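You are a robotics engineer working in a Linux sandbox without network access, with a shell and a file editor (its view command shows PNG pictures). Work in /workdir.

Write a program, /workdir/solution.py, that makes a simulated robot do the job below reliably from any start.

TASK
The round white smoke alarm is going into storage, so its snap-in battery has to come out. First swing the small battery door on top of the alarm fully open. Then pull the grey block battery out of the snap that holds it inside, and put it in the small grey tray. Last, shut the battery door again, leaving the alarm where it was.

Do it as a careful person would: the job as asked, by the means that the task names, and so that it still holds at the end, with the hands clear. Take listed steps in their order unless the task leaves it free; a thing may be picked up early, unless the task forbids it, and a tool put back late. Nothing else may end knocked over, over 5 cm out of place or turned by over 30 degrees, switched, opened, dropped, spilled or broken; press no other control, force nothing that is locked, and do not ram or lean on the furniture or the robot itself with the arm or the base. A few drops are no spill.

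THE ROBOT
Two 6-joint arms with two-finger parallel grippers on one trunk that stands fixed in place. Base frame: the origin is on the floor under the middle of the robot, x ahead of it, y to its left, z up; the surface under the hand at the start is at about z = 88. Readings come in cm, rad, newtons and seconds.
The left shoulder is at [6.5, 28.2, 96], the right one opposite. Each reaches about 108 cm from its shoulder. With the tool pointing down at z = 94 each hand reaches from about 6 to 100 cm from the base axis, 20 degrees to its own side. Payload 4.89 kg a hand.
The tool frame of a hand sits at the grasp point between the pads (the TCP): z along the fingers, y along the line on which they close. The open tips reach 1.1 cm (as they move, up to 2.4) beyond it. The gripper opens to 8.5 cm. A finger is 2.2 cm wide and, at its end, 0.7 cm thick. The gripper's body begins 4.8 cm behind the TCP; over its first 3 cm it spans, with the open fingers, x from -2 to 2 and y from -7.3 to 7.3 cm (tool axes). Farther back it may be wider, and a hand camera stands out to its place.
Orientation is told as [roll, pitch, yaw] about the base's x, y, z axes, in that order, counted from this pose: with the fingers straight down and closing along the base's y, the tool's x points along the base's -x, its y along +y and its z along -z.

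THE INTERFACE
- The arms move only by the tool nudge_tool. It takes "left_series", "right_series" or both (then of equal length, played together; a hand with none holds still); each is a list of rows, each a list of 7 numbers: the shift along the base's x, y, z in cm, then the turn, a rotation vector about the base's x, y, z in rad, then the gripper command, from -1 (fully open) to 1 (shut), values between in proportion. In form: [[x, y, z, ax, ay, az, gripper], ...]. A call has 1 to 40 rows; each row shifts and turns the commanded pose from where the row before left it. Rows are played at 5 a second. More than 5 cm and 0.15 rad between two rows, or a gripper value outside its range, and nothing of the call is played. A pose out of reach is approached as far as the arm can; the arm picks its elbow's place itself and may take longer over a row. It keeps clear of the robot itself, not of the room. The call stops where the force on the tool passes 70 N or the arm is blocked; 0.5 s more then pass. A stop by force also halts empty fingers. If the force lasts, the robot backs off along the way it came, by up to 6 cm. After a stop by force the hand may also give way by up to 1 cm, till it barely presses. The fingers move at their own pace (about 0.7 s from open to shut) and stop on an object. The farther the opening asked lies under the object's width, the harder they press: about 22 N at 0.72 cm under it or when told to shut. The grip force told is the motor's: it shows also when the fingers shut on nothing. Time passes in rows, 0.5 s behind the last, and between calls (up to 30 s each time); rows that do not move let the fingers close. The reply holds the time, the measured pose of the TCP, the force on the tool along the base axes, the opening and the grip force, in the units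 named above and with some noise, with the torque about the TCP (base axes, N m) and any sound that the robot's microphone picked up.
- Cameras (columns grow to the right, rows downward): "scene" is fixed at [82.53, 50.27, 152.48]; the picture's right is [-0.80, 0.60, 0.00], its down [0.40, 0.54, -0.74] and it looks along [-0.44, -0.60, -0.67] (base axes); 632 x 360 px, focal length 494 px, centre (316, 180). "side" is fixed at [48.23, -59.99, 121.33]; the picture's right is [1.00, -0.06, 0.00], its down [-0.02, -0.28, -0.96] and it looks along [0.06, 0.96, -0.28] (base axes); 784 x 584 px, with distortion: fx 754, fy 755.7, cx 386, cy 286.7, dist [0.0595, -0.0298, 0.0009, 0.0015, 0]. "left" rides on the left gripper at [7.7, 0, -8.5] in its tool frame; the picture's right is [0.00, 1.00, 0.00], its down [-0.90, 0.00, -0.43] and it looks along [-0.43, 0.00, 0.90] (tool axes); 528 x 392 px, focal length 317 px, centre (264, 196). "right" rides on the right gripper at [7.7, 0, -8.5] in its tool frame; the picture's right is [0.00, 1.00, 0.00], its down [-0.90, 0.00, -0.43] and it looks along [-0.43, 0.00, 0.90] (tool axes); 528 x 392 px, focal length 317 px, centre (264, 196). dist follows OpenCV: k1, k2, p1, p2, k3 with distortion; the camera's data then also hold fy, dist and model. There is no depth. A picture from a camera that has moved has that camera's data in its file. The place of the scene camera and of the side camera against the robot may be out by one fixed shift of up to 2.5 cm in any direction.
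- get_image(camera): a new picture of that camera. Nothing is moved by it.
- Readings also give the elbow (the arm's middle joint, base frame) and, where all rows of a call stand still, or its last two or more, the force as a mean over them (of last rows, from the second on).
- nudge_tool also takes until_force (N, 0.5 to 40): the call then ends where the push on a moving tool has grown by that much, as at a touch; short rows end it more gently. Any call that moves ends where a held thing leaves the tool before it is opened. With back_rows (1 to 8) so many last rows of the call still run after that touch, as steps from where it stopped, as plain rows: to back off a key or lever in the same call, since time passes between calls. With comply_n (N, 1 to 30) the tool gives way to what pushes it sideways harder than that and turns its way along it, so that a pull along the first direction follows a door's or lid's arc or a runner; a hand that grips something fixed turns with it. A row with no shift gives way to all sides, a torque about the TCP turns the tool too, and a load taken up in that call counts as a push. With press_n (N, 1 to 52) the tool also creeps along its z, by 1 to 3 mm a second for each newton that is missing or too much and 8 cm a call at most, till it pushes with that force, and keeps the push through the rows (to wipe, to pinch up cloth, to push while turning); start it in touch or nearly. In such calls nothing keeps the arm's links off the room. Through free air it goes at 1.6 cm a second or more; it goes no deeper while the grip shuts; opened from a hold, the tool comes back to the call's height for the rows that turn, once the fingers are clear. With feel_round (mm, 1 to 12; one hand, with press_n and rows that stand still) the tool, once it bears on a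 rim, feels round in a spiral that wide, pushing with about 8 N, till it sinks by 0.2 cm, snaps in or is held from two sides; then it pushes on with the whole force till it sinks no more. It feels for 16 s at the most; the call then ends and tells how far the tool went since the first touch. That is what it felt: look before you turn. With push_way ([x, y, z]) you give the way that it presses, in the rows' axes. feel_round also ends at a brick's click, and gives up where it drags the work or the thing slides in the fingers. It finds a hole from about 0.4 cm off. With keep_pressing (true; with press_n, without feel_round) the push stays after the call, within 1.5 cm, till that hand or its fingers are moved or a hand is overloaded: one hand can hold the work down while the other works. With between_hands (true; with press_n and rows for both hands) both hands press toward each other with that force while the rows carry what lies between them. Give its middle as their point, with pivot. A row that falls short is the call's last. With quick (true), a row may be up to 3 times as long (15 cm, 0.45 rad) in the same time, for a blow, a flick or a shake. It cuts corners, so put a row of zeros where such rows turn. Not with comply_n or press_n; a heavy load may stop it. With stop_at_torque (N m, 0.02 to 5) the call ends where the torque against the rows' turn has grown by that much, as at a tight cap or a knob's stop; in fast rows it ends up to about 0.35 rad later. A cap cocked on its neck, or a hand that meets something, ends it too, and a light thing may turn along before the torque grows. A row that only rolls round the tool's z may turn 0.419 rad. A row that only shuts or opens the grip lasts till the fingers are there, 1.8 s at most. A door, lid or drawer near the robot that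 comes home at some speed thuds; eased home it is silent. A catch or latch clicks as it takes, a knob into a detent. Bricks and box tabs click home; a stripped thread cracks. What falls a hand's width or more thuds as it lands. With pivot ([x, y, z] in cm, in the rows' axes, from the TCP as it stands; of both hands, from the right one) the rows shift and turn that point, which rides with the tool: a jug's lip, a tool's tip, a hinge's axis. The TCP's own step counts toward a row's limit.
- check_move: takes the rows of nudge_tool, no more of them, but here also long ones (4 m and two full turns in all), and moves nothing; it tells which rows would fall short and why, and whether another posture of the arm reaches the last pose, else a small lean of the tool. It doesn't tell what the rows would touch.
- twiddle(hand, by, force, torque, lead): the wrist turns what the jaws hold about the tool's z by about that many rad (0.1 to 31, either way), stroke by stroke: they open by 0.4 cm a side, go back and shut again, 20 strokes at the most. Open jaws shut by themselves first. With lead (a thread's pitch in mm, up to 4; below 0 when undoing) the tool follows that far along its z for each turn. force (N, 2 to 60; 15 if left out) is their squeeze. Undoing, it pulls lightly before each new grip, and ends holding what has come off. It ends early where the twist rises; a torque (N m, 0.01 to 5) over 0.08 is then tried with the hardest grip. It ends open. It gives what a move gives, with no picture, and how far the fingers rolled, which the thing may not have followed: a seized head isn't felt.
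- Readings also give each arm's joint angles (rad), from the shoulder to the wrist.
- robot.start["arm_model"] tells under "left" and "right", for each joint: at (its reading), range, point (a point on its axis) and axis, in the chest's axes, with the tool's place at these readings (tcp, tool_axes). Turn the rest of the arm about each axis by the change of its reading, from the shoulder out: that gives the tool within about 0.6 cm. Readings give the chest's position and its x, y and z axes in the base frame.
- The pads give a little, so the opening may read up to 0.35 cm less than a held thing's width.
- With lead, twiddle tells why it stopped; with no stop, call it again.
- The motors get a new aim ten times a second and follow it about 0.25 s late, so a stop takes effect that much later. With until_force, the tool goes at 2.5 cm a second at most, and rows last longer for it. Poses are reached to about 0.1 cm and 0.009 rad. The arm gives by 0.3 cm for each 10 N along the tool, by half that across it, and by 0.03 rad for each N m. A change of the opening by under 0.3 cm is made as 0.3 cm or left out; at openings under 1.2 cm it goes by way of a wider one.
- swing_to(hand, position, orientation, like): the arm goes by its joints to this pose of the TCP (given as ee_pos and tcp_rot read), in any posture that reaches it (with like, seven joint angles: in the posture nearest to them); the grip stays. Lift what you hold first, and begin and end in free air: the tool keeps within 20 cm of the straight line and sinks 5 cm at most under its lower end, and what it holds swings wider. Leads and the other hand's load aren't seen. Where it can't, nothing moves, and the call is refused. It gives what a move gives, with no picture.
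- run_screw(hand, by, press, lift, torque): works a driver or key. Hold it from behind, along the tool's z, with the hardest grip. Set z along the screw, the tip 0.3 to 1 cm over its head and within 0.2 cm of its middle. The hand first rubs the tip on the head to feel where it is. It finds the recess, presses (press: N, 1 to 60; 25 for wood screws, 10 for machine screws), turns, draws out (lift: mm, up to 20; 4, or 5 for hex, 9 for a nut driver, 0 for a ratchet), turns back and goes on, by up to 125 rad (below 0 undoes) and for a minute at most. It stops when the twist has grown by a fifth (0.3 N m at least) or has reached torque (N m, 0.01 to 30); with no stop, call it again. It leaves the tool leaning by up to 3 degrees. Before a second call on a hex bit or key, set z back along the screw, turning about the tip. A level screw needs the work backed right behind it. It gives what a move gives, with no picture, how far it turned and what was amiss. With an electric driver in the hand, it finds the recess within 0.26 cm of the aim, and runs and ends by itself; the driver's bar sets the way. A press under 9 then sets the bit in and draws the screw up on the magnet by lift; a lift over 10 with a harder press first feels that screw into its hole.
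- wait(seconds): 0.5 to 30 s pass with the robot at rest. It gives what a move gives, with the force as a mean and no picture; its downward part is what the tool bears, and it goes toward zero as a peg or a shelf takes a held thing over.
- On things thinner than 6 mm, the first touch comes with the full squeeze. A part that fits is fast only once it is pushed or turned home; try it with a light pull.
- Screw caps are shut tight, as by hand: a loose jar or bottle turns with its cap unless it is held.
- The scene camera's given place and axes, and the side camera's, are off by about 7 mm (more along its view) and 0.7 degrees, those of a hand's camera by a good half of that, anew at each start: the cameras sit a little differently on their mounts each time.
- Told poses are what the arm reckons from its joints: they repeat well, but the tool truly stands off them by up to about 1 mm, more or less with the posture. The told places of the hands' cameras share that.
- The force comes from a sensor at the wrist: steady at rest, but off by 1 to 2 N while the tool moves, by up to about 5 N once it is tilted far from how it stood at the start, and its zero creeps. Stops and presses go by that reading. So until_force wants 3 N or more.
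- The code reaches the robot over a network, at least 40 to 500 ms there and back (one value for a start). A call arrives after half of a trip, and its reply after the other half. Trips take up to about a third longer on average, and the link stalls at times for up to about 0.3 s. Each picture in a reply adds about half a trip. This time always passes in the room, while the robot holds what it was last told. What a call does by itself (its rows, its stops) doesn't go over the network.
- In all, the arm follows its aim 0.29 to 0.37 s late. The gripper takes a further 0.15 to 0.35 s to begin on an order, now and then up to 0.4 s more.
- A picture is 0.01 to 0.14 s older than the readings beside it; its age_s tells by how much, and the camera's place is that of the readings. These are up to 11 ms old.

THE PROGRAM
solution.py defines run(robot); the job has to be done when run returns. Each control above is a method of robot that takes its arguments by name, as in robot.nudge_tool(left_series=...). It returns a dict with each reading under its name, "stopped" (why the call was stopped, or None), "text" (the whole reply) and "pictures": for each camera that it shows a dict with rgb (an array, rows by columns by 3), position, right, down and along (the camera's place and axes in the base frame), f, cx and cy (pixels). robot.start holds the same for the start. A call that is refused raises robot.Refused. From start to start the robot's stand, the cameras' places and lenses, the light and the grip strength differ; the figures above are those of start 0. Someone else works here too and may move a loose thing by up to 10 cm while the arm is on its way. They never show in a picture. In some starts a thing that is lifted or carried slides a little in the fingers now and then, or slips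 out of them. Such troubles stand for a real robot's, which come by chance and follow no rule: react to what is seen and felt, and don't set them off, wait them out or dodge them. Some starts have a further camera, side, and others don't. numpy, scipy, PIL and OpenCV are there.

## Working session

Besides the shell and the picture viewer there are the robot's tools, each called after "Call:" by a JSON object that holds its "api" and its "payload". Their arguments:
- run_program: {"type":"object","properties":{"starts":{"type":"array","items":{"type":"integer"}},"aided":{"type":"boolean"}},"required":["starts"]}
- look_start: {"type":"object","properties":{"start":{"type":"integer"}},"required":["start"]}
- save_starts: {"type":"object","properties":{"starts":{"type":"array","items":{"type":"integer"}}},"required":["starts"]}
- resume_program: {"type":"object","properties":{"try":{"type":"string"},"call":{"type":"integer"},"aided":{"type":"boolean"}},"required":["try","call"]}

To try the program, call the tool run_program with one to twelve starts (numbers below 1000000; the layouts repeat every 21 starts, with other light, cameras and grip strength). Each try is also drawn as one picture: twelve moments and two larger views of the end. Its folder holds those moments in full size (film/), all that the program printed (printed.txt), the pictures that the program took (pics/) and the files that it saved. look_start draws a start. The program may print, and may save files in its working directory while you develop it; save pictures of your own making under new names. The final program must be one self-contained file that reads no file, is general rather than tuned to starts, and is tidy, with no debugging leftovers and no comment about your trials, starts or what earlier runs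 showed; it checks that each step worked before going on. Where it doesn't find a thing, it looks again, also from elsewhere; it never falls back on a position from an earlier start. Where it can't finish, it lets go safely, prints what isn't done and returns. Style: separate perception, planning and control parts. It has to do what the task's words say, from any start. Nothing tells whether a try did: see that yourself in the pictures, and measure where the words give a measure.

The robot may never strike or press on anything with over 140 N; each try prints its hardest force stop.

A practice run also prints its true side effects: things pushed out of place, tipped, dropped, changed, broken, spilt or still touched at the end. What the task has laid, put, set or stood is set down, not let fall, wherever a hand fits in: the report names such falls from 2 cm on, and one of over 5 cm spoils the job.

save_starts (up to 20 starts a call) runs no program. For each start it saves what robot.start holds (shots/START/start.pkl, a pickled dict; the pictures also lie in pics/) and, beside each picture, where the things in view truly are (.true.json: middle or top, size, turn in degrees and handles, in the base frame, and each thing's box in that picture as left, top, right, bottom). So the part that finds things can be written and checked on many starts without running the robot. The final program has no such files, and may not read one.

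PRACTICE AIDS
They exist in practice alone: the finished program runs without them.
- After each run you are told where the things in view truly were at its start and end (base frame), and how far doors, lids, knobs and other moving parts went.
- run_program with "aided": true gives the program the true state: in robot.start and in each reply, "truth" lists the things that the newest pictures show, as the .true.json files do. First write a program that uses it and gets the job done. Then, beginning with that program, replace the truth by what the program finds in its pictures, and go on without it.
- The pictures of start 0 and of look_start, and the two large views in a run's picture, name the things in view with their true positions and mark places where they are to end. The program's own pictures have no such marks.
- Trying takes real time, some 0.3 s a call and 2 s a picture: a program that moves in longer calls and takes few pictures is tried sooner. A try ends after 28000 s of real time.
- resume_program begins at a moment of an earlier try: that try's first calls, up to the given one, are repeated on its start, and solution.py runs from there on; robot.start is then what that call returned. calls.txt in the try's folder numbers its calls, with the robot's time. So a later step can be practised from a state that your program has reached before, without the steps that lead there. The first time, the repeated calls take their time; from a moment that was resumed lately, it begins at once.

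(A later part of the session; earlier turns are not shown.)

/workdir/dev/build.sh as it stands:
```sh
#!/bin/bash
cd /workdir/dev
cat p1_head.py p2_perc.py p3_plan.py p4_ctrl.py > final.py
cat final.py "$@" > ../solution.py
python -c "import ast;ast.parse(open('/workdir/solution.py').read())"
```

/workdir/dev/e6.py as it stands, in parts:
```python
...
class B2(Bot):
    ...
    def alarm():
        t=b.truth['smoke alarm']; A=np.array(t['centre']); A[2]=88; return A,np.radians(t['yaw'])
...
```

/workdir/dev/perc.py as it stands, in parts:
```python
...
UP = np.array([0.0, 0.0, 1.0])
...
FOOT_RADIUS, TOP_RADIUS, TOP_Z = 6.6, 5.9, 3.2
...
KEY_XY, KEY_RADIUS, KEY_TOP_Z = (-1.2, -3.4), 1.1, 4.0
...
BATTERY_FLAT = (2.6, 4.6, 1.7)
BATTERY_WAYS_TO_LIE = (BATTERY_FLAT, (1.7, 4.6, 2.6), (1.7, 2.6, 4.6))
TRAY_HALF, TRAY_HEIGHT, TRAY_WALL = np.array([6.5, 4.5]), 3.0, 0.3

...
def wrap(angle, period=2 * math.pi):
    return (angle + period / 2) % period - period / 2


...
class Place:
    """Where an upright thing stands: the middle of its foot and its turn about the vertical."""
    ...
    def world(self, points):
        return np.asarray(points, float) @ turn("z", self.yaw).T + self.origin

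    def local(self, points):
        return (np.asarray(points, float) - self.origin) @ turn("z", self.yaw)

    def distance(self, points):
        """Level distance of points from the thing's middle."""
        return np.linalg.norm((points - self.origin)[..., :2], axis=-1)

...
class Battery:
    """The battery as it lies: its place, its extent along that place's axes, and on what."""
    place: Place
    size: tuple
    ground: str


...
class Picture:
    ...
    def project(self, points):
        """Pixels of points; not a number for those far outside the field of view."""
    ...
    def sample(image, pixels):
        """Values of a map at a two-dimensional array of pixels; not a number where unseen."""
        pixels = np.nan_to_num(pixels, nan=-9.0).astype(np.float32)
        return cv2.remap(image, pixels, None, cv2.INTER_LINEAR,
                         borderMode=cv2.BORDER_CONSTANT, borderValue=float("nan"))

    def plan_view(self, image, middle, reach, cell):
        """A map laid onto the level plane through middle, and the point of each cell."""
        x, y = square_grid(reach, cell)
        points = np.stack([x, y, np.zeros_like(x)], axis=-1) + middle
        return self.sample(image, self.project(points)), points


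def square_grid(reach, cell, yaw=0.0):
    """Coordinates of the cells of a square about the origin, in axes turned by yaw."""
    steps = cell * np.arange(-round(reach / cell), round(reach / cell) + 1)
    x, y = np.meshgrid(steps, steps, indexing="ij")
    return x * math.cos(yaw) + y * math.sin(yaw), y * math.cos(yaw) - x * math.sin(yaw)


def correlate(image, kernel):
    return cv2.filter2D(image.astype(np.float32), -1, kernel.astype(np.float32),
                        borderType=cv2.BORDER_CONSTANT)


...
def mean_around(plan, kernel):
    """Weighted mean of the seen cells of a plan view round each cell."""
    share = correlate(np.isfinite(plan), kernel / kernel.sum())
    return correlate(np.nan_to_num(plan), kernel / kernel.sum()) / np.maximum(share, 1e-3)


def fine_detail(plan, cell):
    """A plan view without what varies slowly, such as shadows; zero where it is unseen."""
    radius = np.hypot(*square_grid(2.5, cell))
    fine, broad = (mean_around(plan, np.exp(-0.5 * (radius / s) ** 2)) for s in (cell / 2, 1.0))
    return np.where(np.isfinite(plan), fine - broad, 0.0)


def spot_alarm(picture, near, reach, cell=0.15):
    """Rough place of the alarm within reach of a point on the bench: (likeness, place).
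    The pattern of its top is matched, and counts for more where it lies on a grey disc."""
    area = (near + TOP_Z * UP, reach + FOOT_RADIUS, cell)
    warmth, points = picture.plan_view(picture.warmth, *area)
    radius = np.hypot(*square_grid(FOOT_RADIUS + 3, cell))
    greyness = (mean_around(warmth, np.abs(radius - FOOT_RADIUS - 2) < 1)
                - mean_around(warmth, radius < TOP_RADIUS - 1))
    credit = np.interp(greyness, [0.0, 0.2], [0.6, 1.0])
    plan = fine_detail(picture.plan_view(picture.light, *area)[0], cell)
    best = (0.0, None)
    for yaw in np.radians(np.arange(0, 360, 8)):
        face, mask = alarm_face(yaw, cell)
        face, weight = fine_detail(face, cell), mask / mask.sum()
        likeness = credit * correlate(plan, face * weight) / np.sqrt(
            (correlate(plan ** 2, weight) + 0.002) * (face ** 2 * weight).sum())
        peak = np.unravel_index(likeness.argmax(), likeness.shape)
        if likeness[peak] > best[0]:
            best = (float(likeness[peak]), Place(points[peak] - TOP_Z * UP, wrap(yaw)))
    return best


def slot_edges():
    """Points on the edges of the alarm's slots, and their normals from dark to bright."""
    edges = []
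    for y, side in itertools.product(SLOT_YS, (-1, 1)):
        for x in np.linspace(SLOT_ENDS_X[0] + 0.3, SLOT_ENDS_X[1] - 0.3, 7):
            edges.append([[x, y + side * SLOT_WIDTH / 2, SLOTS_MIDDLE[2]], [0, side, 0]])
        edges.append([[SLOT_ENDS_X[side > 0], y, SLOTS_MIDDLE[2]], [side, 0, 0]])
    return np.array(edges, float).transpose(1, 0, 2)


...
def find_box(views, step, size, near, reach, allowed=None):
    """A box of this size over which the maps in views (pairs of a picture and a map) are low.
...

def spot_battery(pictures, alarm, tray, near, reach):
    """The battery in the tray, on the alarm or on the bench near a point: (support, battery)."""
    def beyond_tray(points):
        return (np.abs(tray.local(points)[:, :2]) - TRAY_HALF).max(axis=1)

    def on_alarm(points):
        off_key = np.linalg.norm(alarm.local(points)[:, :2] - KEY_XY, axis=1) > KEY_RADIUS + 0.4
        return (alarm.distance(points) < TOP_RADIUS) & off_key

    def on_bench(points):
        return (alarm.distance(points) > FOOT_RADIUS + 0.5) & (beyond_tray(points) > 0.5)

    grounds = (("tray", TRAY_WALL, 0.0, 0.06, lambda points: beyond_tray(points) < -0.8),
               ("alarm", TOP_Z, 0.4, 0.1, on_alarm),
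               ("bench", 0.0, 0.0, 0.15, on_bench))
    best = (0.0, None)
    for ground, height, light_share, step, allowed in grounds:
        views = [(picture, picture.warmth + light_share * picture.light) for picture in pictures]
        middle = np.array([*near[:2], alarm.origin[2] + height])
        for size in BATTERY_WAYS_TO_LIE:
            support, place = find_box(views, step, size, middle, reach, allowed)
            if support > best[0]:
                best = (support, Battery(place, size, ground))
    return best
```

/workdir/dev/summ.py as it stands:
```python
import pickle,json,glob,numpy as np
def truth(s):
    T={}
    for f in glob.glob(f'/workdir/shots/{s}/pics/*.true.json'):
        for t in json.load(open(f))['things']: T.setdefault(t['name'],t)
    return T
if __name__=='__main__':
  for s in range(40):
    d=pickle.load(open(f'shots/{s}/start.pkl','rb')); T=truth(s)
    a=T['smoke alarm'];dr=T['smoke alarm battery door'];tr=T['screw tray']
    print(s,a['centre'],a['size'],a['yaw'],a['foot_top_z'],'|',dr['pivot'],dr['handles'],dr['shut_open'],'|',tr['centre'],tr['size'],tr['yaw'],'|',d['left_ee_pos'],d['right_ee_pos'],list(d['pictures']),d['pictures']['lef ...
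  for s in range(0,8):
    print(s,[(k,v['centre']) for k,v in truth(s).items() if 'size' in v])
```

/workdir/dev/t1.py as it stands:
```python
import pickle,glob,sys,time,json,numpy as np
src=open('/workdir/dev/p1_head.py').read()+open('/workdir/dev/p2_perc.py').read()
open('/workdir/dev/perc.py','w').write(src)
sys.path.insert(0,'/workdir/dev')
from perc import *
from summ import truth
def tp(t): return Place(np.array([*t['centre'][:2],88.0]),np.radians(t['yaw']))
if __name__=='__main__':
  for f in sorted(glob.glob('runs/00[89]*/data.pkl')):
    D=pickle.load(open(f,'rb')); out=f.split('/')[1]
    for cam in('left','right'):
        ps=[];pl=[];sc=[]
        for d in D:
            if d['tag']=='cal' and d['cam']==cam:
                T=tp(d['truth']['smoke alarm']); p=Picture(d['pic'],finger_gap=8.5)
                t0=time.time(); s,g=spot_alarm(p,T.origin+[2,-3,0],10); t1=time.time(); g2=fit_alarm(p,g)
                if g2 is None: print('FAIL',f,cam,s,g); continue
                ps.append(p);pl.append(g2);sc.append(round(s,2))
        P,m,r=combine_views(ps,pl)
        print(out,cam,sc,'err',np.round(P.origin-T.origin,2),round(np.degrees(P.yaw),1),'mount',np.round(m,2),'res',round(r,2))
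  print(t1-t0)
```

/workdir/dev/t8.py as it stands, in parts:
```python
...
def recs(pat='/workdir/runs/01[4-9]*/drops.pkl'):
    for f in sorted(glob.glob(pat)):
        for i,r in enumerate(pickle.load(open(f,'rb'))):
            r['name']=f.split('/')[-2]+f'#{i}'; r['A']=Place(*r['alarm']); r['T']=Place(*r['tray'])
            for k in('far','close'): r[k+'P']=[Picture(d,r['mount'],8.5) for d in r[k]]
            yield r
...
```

View /workdir/dev/g.png

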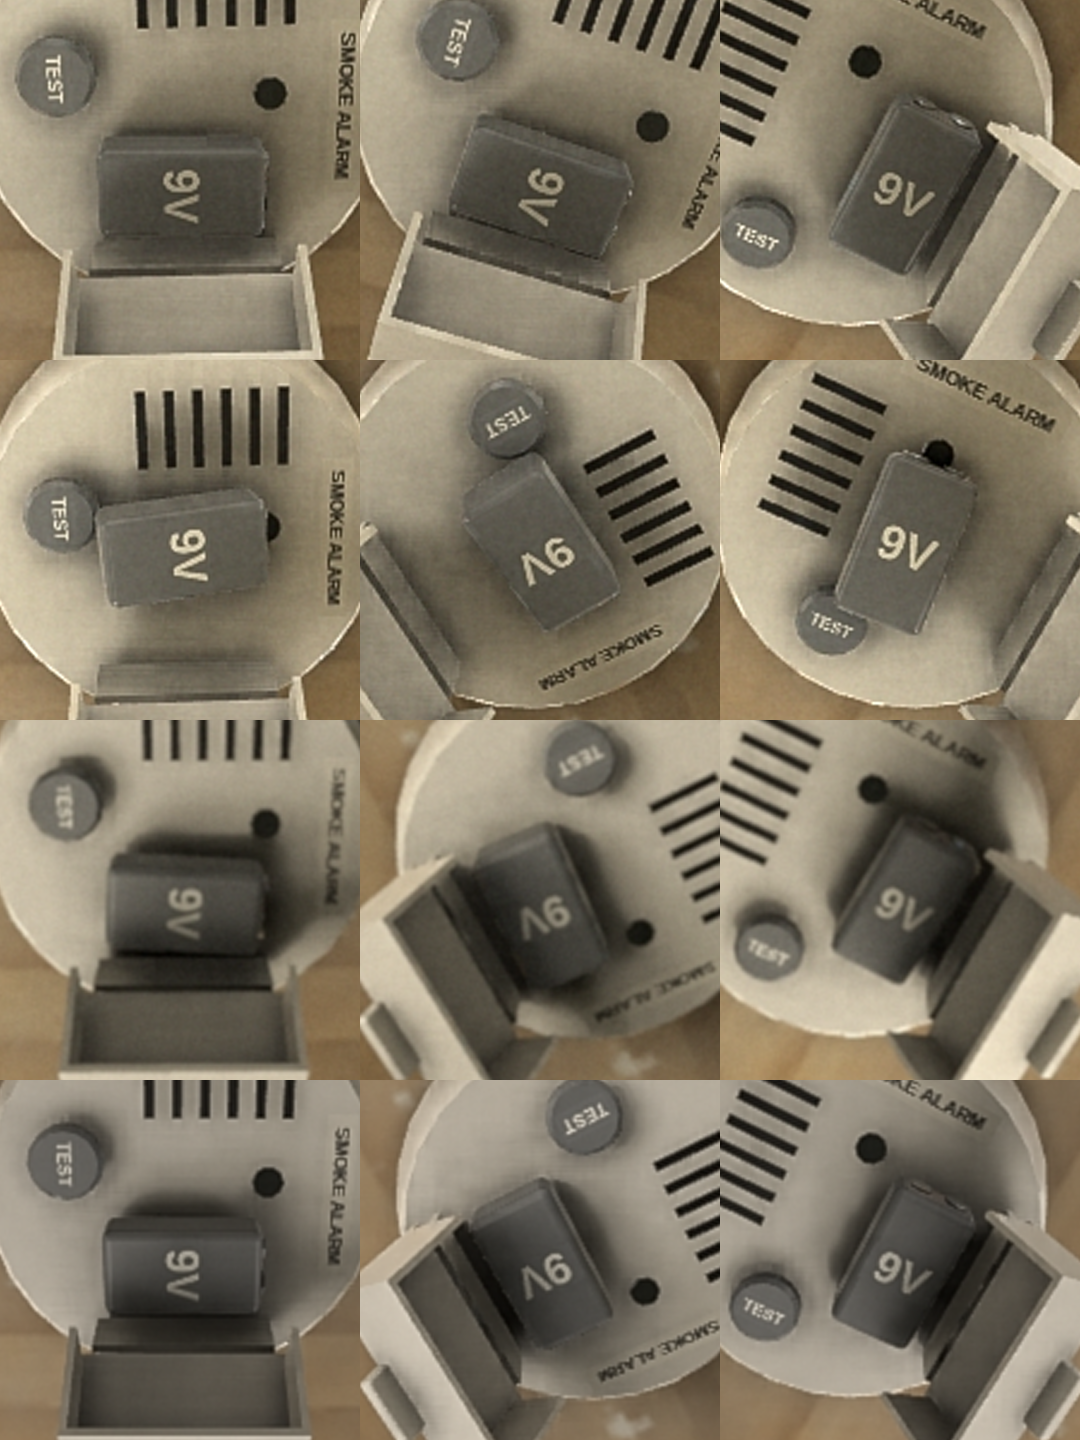

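```bash
cd /workdir/dev && cat > t9.py <<'E'
from t8 import *
ims=[]
for r in recs():
    B=r['truth']['old nine volt battery']
    if B['tilt']>2: continue
    for p in r['closeP'][::2]:
        x,y=square_grid(2.5,0.0125)
        pts=Place(np.array(B['centre'])+[0,0,.85+ (r['A'].origin[2]-88)],np.radians(B['yaw'])).world(np.stack([x,y,0*x],-1))
        v=np.exp(p.sample(p.light,p.project(pts))); v=np.uint8(np.clip(v/np.nanmax(v[150:250,150:250])*255,0,255)); v=cv2.cvtColor(v,cv2.COLOR_GRAY2BGR)
        for k in range(0,401,40): v[k,::4]=(0,0,255) if k==200 else (0,160,0); v[::4,k]=(0,0,255) if k==200 else (0,160,0)
        ims.append(v)
cv2.imwrite('g.png',np.vstack([np.hstack(ims[:3]),np.hstack(ims[3:6])]))
E
python t9.py
```

```text
(no output)
```

View /workdir/dev/g.png

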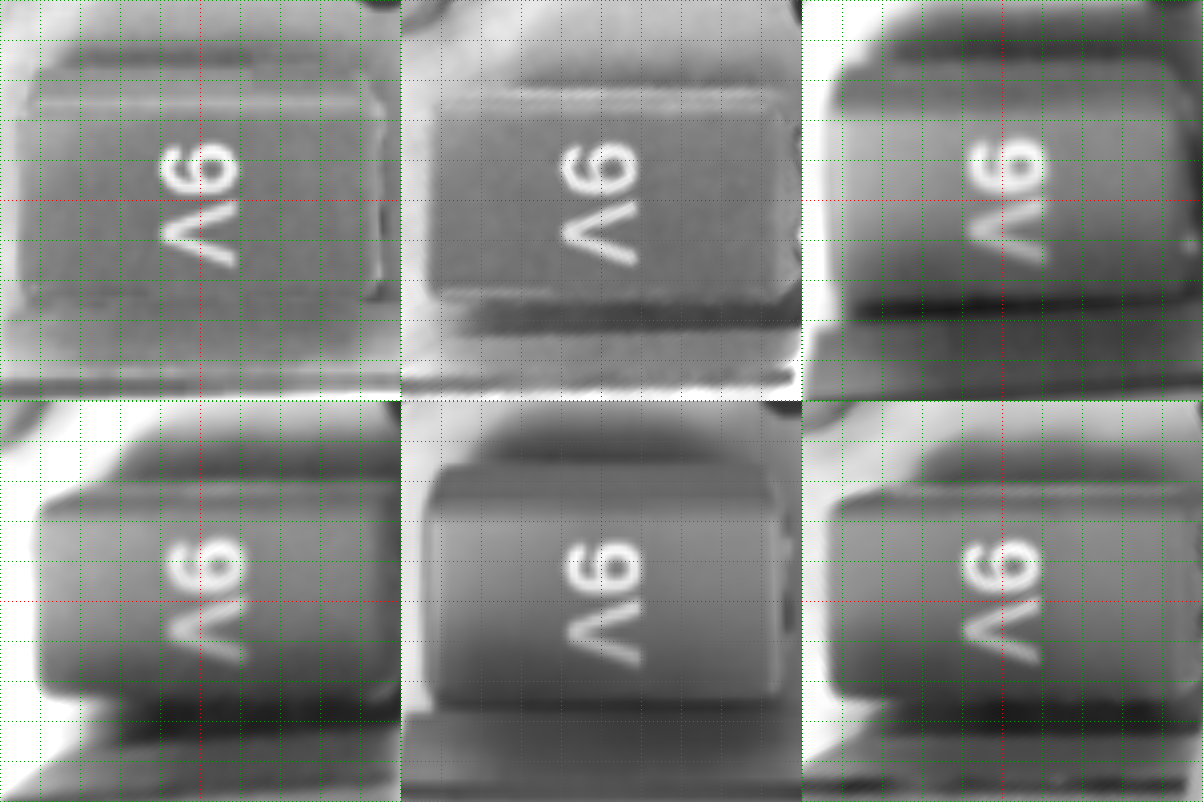

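```bash
cd /workdir/dev && python - <<'E'
s=open('p1_head.py').read()
s=s.replace('''TRAY_HALF, TRAY_HEIGHT''','''PRINT_STROKES = (  # the light "9V" in the middle of the battery's flat face
    ((-0.15, 0.12), (-0.27, -0.05), (-0.48, -0.05), (-0.62, 0.1), (-0.62, 0.26), (-0.48, 0.4),
     (-0.28, 0.4), (-0.14, 0.24), (-0.13, -0.15), (-0.25, -0.39), (-0.45, -0.42), (-0.6, -0.28)),
    ((0.1, 0.42), (0.43, -0.42), (0.76, 0.42)))
TRAY_HALF, TRAY_HEIGHT''',1)
s=s.replace('''    """The battery as it lies: its place, its extent along that place's axes, and on what."""
    place: Place
    size: tuple
    ground: str
''','''    """The battery as it lies: its place and its extent along that place's axes."""
    place: Place
    size: tuple
''')
open('p1_head.py','w').write(s)

s=open('p2_perc.py').read()
s=s.replace('''def fine_detail(plan, cell):
    """A plan view without what varies slowly, such as shadows; zero where it is unseen."""
    radius = np.hypot(*square_grid(2.5, cell))
    fine, broad = (mean_around(plan, np.exp(-0.5 * (radius / s) ** 2)) for s in (cell / 2, 1.0))
    return np.where(np.isfinite(plan), fine - broad, 0.0)
''','''def fine_detail(plan):
    """A plan view without what varies slowly, such as shadows; zero where it is unseen."""
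    radius = np.hypot(*square_grid(17, 1))
    fine, broad = (mean_around(plan, np.exp(-0.5 * (radius / s) ** 2)) for s in (0.5, 6.67))
    return np.where(np.isfinite(plan), fine - broad, 0.0)


def find_pattern(picture, area, pattern, credit=1.0):
    """Where in the plan view of an area the light is most like a pattern: (likeness, place)."""
    plan, points = picture.plan_view(picture.light, *area)
    plan = fine_detail(plan)
    best = (0.0, None)
    for yaw in np.radians(np.arange(0, 360, 8)):
        face, mask = pattern(yaw, cell=area[2])
        face, weight = fine_detail(face), mask / mask.sum()
        likeness = credit * correlate(plan, face * weight) / np.sqrt(
            (correlate(plan ** 2, weight) + 0.002) * (face ** 2 * weight).sum())
        peak = np.unravel_index(likeness.argmax(), likeness.shape)
        if likeness[peak] > best[0]:
            best = (float(likeness[peak]), Place(points[peak], wrap(yaw)))
    return best
''')
i=s.index('def spot_alarm('); j=s.index('def slot_edges')
s=s[:i]+'''def spot_alarm(picture, near, reach, cell=0.15):
    """Rough place of the alarm within reach of a point on the bench: (likeness, place).
    The pattern of its top is matched, and counts for more where it lies on a grey disc."""
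    area = (near + TOP_Z * UP, reach + FOOT_RADIUS, cell)
    warmth = picture.plan_view(picture.warmth, *area)[0]
    radius = np.hypot(*square_grid(FOOT_RADIUS + 3, cell))
    greyness = (mean_around(warmth, np.abs(radius - FOOT_RADIUS - 2) < 1)
                - mean_around(warmth, radius < TOP_RADIUS - 1))
    likeness, top = find_pattern(picture, area, alarm_face, np.interp(greyness, [0, 0.2], [0.6, 1]))
    return likeness, top and Place(top.origin - TOP_Z * UP, top.yaw)


'''+s[j:]
i=s.index('def spot_battery(')
s=s[:i]+'''def battery_face(yaw, cell):
    """Log brightness of the battery's printed face from above, and the part round the print."""
    x, y = square_grid(2.0, cell, yaw)
    ink = np.concatenate([np.linspace(a, b, 12) for stroke in PRINT_STROKES
                          for a, b in zip(stroke, stroke[1:])])
    from_ink = np.hypot(x[..., None] - ink[:, 0], y[..., None] - ink[:, 1]).min(axis=-1)
    return np.exp(-0.5 * (from_ink / 0.1) ** 2), (np.abs(x) < 1.0) & (np.abs(y) < 1.0)


def battery_by_print(pictures, near, reach):
    """The battery lying print upward, where the lines of sight to its print meet; or None."""
    area = (near + 3.3 * UP, reach + 1.0, 0.07)
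    finds = [(*find_pattern(picture, area, battery_face), picture.position) for picture in pictures]
    finds = sorted((find for find in finds if find[0] > 0.55), key=lambda find: -find[0])
    for pair in itertools.combinations(finds, 2):
        (_, a, eye_a), (_, b, eye_b) = pair
        rays = np.column_stack([a.origin - eye_a, eye_b - b.origin])
        shares = np.linalg.lstsq(rays, eye_b - eye_a, rcond=None)[0]
        on_a, on_b = eye_a + shares[0] * rays[:, 0], eye_b - shares[1] * rays[:, 1]
        foot = (on_a + on_b) / 2 - BATTERY_FLAT[2] * UP
        agree = np.linalg.norm(on_a - on_b) < 0.5 and abs(wrap(a.yaw - b.yaw)) < 0.45
        if agree and -0.7 < foot[2] - near[2] < KEY_TOP_Z + 1.0:
            foot[2] = max(foot[2], near[2])
            return Battery(Place(foot, wrap(a.yaw + wrap(b.yaw - a.yaw) / 2)), BATTERY_FLAT)
    return None


def battery_by_outline(pictures, near, reach, step, allowed):
    """The battery lying in any way at the height of near: (support of its outline, battery)."""
    views = [(picture, picture.warmth) for picture in pictures]
    finds = [(*find_box(views, step, size, near, reach, allowed), size)
             for size in BATTERY_WAYS_TO_LIE]
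    support, place, size = max(finds, key=lambda find: find[0])
    return support, Battery(place, size)


def beyond_tray(points, tray):
    """How far points lie outside the tray's outline; below zero within it."""
    return (np.abs(tray.local(points)[..., :2]) - TRAY_HALF).max(axis=-1)


def tray_holds_battery(picture, tray):
    support, _ = battery_by_outline([picture], tray.world(TRAY_WALL * UP), TRAY_HALF[0], 0.06,
                                    lambda points: beyond_tray(points, tray) < -0.8)
    return support > 0.72


def spot_battery(pictures, alarm, tray, near, reach):
    """The battery within reach of a point on the bench, by its print or else by its outline."""
    def on_bench(points):
        return (alarm.distance(points) > FOOT_RADIUS + 0.5) & (beyond_tray(points, tray) > 0.5)

    battery = battery_by_print(pictures, near, reach)
    if battery is not None:
        return battery
    support, battery = battery_by_outline(pictures, near, reach, 0.15, on_bench)
    return battery if support > 0.55 else None


'''
open('p2_perc.py','w').write(s)
E
cat > t10.py <<'E'
from t8 import *
import perc
def go(name,P,A,T,near,reach,B):
    t0=time.time(); area=(near+3.3*UP,reach+1,0.07)
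    f=[find_pattern(p,area,battery_face) for p in P]
    b=battery_by_print(P,near,reach)
    print(name,[round(x[0],2) for x in f],'tilt',B['tilt'],'err',b and np.round(b.place.origin+[0,0,.85]-B['centre'],2),b and round(np.degrees(b.place.yaw)-B['yaw']),round(time.time()-t0,1))
if __name__=='__main__':
  for r in recs():
    B=r['truth']['old nine volt battery']; z=r['A'].origin[2]
    go(r['name']+' far',r['farP'],r['A'],r['T'],np.array([*r['lost'][:2],z]),11,B)
    go(r['name']+' close',r['closeP'],r['A'],r['T'],np.array([*B['centre'][:2],z]),3,B)
E
python t10.py; cd /workdir; python dev/t1.py | head -5
```

```text
014_start13#0 far [0.91, 0.9, 0.92] tilt 0 err [-0.05 -0.04  0.29] 0 6.5
014_start13#0 close [0.88, 0.9, 0.9] tilt 0 err [-0.01 -0.01  0.24] 0 3.1
014_start13#1 far [0.88, 0.89, 0.89] tilt 10 err [-0.03  0.19  0.24] 0 6.6
014_start13#1 close [0.88, 0.87, 0.87] tilt 10 err [-0.03  0.15  0.28] 0 3.3
014_start14#0 far [0.84, 0.86, 0.85] tilt 0 err [-0.01  0.1   0.14] -4 6.9
014_start14#0 close [0.85, 0.86, 0.85] tilt 0 err [-0.07  0.05  0.21] -4 2.8
014_start16#0 far [0.89, 0.88, 0.86] tilt 0 err [-0.09 -0.01  0.37] 0 6.7
014_start16#0 close [0.87, 0.9, 0.88] tilt 0 err [-0.08  0.03  0.26] 0 3.0
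008_start1 left [0.73, 0.71, 0.74, 0.71] err [ 0.03 -0.05 -0.06] 0.2 mount [-0.71 -0.21 -0.76] res 0.07
008_start1 right [0.77, 0.72, 0.73, 0.74] err [ 0.05 -0.07  0.07] 0.4 mount [-0.07  0.21 -0.03] res 0.02
008_start2 left [0.7, 0.67, 0.77, 0.72] err [ 0.02 -0.04  0.06] 0.2 mount [-0.73 -0.22  0.63] res 0.08
008_start2 right [0.75, 0.81, 0.77, 0.81] err [ 0.02 -0.01  0.17] 0.3 mount [-0.26 -0.31 -0.52] res 0.02
008_start3 left [0.7, 0.73, 0.69, 0.74] err [-0.04 -0.05 -0.  ] 0.0 mount [0.04 0.34 1.35] res 0.06
```

```bash
cd /workdir/dev && grep -n "^def \|^class " p2_perc.py | tail -16 && grep -n "ground\|spot_battery\|touch_down(\|opened" p3_plan.py p4_ctrl.py && grep -rn "check_move" --include=*.py . | head -5; grep -h "check_move" ../runs/*/calls.txt | head -3; grep -l -i "fall short\|would" ../runs/*/printed.txt | head
```

```text
120:def spot_alarm(picture, near, reach, cell=0.15):
132:def slot_edges():
142:def fit_alarm(picture, place):
164:def settle_on_bench(picture, place, bench_z):
171:def combine_views(pictures, places):
183:def door_edge_support(picture, alarm, angle):
207:def measure_door(from_side, from_front):
217:def outline_support(picture, image, size, floor_z, poses, width, step):
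244:def find_box(views, step, size, near, reach, allowed=None):
273:def spot_tray(picture, near, reach):
281:def battery_face(yaw, cell):
290:def battery_by_print(pictures, near, reach):
308:def battery_by_outline(pictures, near, reach, step, allowed):
317:def beyond_tray(points, tray):
322:def tray_holds_battery(picture, tray):
328:def spot_battery(pictures, alarm, tray, near, reach):
p3_plan.py:112:    return battery.ground == "alarm" and along_seat and seat.distance(battery.place.origin) < 0.7
p4_ctrl.py:69:    def touch_down(self, depth, force):
p4_ctrl.py:78:        opened = self.gap_asked
p4_ctrl.py:83:            self.set_gap(opened)
p4_ctrl.py:204:        support, battery = spot_battery(self.look_at_tray(), self.alarm, self.tray,
p4_ctrl.py:206:        if support > 0.72 and battery.ground == "tray":
p4_ctrl.py:212:            support, battery = spot_battery(self.right.look(), self.alarm, self.tray, near, reach)
p4_ctrl.py:216:                support, battery = spot_battery(self.right.look(), self.alarm, self.tray, middle, 3)
p4_ctrl.py:257:        touched = hand.touch_down(2.2, force=5)
p4_ctrl.py:281:        if not left.touch_down(2.2, force=6) or left.pose.position[2] > touch.position[2] + 0.5:
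p4_ctrl.py:313:        if not hand.touch_down(2.6, force=4.5):
p4_ctrl.py:340:            elif battery.ground != "tray":
p4_ctrl.py:345:        if battery is None or battery.ground != "tray":
p4_ctrl.py:369:            self.right.touch_down(self.right.pose.position[2] - self.right.bench_z, force=4.5)
```

```bash
cd /workdir && cat > solution.py <<'E'
def run(robot):
    for rows in ([[10,10,-10,0,0,0,-1]], [[10,10,-10,0,0,0,-1],[35,15,0,0,0.6,0,-1]], [[0,0,-15,0,0,0,-1],[30,20,0,0,0.3,0,-1],[0,0,-8,0,0,0,-1]]):
        r = robot.check_move(right_series=rows)
        print({k: v for k, v in r.items() if k != 'pictures'})
E
```

```text
(no output)
```

Call:
{"api": "run_program", "payload": {"starts": [0], "aided": true}}

```text
start 0: the program ran to its end; ended at 1 s after 3 calls; force stops 0; side effects: none; picture: runs/015_start0/film.png
truly, at the start (base frame, cm): smoke alarm battery door middle [64.9, 7.0, 92.8], turned to -0.0 degrees (shut 0.0, open 120.0); smoke alarm middle [63.0, 7.0, 90.5], turned 0.0 degrees; screw tray middle [57.0, -11.0, 89.5], turned 0.0 degrees; voltage tester power key middle [67.5, 25.7, 91.1], slid to -0.0 (shut 0.0, open 0.4); laser measure clear key middle [68.3, 39.7, 91.3], slid to -0.0 (shut 0.0, open 0.4); vise jaw middle [44.5, 52.0, 97.0], slid to 0.0 (shut 0.0, open 6.6); voltage tester middle [70.7, 26.3, 89.3], turned -80.0 degrees; laser measure measure key middle [70.6, 39.2, 91.3], slid to -0.0 (shut 0.0, open 0.4); laser measure middle [72.0, 39.0, 89.4], turned -100.0 degrees; smoke alarm test key middle [61.8, 3.6, 91.6], slid to -0.0 (shut 0.0, open 0.4); vise handle middle [33.5, 52.0, 97.9], turned to 0.0 degrees (shut 0.0, open 2970.0); driver clutch middle [76.5, -35.0, 111.9], turned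 to 120.0 degrees (shut 0.0, open 120.0); cross head screwdriver middle [63.0, -38.0, 89.4], turned 3.0 degrees; cordless driver middle [76.9, -32.8, 101.7], turned 170.0 degrees; plinth block middle [70.0, 58.0, 92.0], turned 85.0 degrees; new nine volt battery middle [85.0, 32.0, 88.8], turned 20.0 degrees
truly, at the end (base frame, cm): smoke alarm battery door middle [64.9, 7.0, 92.8], turned to -0.0 degrees (shut 0.0, open 120.0); smoke alarm middle [63.0, 7.0, 90.5], turned 0.0 degrees; screw tray middle [57.0, -11.0, 89.5], turned 0.0 degrees; voltage tester power key middle [67.5, 25.7, 91.1], slid to -0.0 (shut 0.0, open 0.4); laser measure clear key middle [68.3, 39.7, 91.3], slid to -0.0 (shut 0.0, open 0.4); vise jaw middle [44.5, 52.0, 97.0], slid to 0.0 (shut 0.0, open 6.6); voltage tester middle [70.7, 26.3, 89.3], turned -80.0 degrees; laser measure measure key middle [70.6, 39.2, 91.3], slid to -0.0 (shut 0.0, open 0.4); laser measure middle [72.0, 39.0, 89.4], turned -100.0 degrees; smoke alarm test key middle [61.8, 3.6, 91.6], slid to -0.0 (shut 0.0, open 0.4); vise handle middle [33.5, 52.0, 97.9], turned to 0.0 degrees (shut 0.0, open 2970.0); driver clutch middle [76.5, -35.0, 111.9], turned to 120.0 degrees (shut 0.0, open 120.0); cross head screwdriver middle [63.0, -38.0, 89.4], turned 3.0 degrees; cordless driver middle [76.9, -32.8, 101.7], turned 170.0 degrees; plinth block middle [70.0, 58.0, 92.0], turned 85.0 degrees; new nine volt battery middle [85.0, 32.0, 88.8], turned 20.0 degrees
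truly, parts that move: smoke alarm battery door turns from 0 (shut) to 120 (open) degrees: -0 at the start, -0 to -0 on the way, -0 at the end; voltage tester power key slides from 0 (shut) to 4 (open) mm: -0 at the start, -0 to -0 on the way, -0 at the end; laser measure clear key slides from 0 (shut) to 4 (open) mm: -0 at the start, -0 to -0 on the way, -0 at the end; vise jaw slides from 0 (shut) to 66 (open) mm: 0 at the start, 0 to 0 on the way, 0 at the end; laser measure measure key slides from 0 (shut) to 4 (open) mm: -0 at the start, -0 to -0 on the way, -0 at the end; smoke alarm test key slides from 0 (shut) to 4 (open) mm: -0 at the start, -0 to -0 on the way, -0 at the end; vise handle turns from 0 (shut) to 2970 (open) degrees: 0 at the start, 0 to 0 on the way, 0 at the end; driver clutch turns from 0 (shut) to 120 (open) degrees: 120 at the start, 120 to 120 on the way, 120 at the end
0, 93.1]], 'moves': 'turns', 'axis': [0.0, 1.0, 0.0], 'pivot': [67.2, 7.0, 93.2], 'now': -0.0, 'shut_open': [0.0, 120.0]}, {'name': 'smoke alarm', 'centre': [63.0, 7.0, 90.5], 'size': [13.2, 13.2, 5.1], 'yaw': 0.0, 'tilt': 0, 'foot_top_z': [88.0, 93.1]}, {'name': 'screw tray', 'centre': [57.0, -11.0, 89.5], 'size': [13.0, 9.0, 3.0], 'yaw': 0.0, 'tilt': 0, 'foot_top_z': [88.0, 91.0]}, {'name': 'voltage tester power key', 'centre': [67.5, 25.7, 91.1], 'handles': [[67.5, 25.7, 91.4]], 'moves': 'slides', 'axis': [0.0, 0.0, -1.0], 'now': -0.0, 'shut_open': [0.0, 0.4]}, {'name': 'laser measure clear key', 'centre': [68.3, 39.7, 91.3], 'handles': [[68.3, 39.7, 91.6]], 'moves': 'slides', 'axis': [0.0, 0.0, -1.0], 'now': -0.0, 'shut_open': [0.0, 0.4]}, {'name': 'vise jaw', 'centre': [44.5, 52.0, 97.0], 'moves': 'slides', 'axis': [1.0, 0.0, 0.0], 'now': 0.0, 'shut_open': [0.0, 6.6]},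 {'name': 'voltage tester', 'centre': [70.7, 26.3, 89.3], 'size': [4.6, 16.0, 2.6], 'yaw': -80.0, 'tilt': 0, 'foot_top_z': [88.0, 90.6]}, {'name': 'laser measure measure key', 'centre': [70.6, 39.2, 91.3], 'handles': [[70.6, 39.2, 91.6]], 'moves': 'slides', 'axis': [0.0, 0.0, -1.0], 'now': -0.0, 'shut_open': [0.0, 0.4]}, {'name': 'laser measure', 'centre': [72.0, 39.0, 89.4], 'size': [5.0, 11.5, 2.8], 'yaw': -100.0, 'tilt': 0, 'foot_top_z': [88.0, 90.8]}, {'name': 'smoke alarm test key', 'centre': [61.8, 3.6, 91.6], 'handles': [[61.8, 3.6, 92.0]], 'moves': 'slides', 'axis': [0.0, 0.0, -1.0], 'now': -0.0, 'shut_open': [0.0, 0.4]}, {'name': 'vise handle', 'centre': [33.5, 52.0, 97.9], 'handles': [[26.5, 52.0, 103.0]], 'moves': 'turns', 'axis': [1.0, 0.0, 0.0], 'pivot': [30.2, 52.0, 95.8], 'now': 0.0, 'shut_open': [0.0, 2970.0]}, {'name': 'driver clutch', 'centre': [76.5, -35.0, 111.9], 'handles': [[76.5, -35.0, 112.5]], 'moves': 'turns', 'axis': [0.0, 0.0, -1.0], 'pivot': [76.5, -35.0, 110.8], 'now': 120.0, 'shut_open': [0.0, 120.0]}, {'name': 'cross head screwdriver', 'centre': [63.0, -38.0, 89.4], 'size': [3.2, 20.0, 2.8], 'yaw': 3.0, 'tilt': 0, 'foot_top_z': [88.0, 90.8]}, {'name': 'cordless driver', 'centre': [76.9, -32.8, 101.7], 'size': [6.0, 16.7, 18.3], 'yaw': 170.0, 'tilt': 180, 'foot_top_z': [92.6, 110.8]}, {'name': 'plinth block', 'centre': [70.0, 58.0, 92.0], 'size': [11.0, 5.0, 8.0], 'yaw': 85.0, 'tilt': 0, 'foot_top_z': [88.0, 96.0]}, {'name': 'new nine volt battery', 'centre': [85.0, 32.0, 88.8], 'size': [2.6, 4.6, 1.7], 'yaw': 20.0, 'tilt': 0, 'foot_top_z': [88.0, 89.7]}]}
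```

```bash
cd /workdir && sed "s/'truth': .*//" runs/015_start0/printed.txt | cut -c1-900; cd dev && ./build.sh
```

```text
{'stopped': None, 'text': 'every row is in reach', 'every row is in reach': '', 
{'stopped': None, 'text': 'right hand would fall short: row 2 (row 2: joint 3 at its end (1 is at the shoulder); short by 23.0 cm and 0.367 rad; no clear posture reaches the last pose from here)', 'right hand would fall short': 'row 2 (row 2: joint 3 at its end (1 is at the shoulder); short by 23.0 cm and 0.367 rad; no clear posture reaches the last pose from here)', 
{'stopped': None, 'text': 'right hand would fall short: row 2, 3 (row 2: joint 3 at its end (1 is at the shoulder); short by 5.4 cm and 0.052 rad; no clear posture reaches the last pose from here; it does with the tool turned by [0.349, -0.367, -0.105] rad about the base axes)', 'right hand would fall short': 'row 2, 3 (row 2: joint 3 at its end (1 is at the shoulder); short by 5.4 cm and 0.052 rad; no clear posture reaches the last pose from here; it does with the tool turned by [0.349, -0.367, -0.105] rad about the base axes)', 
```

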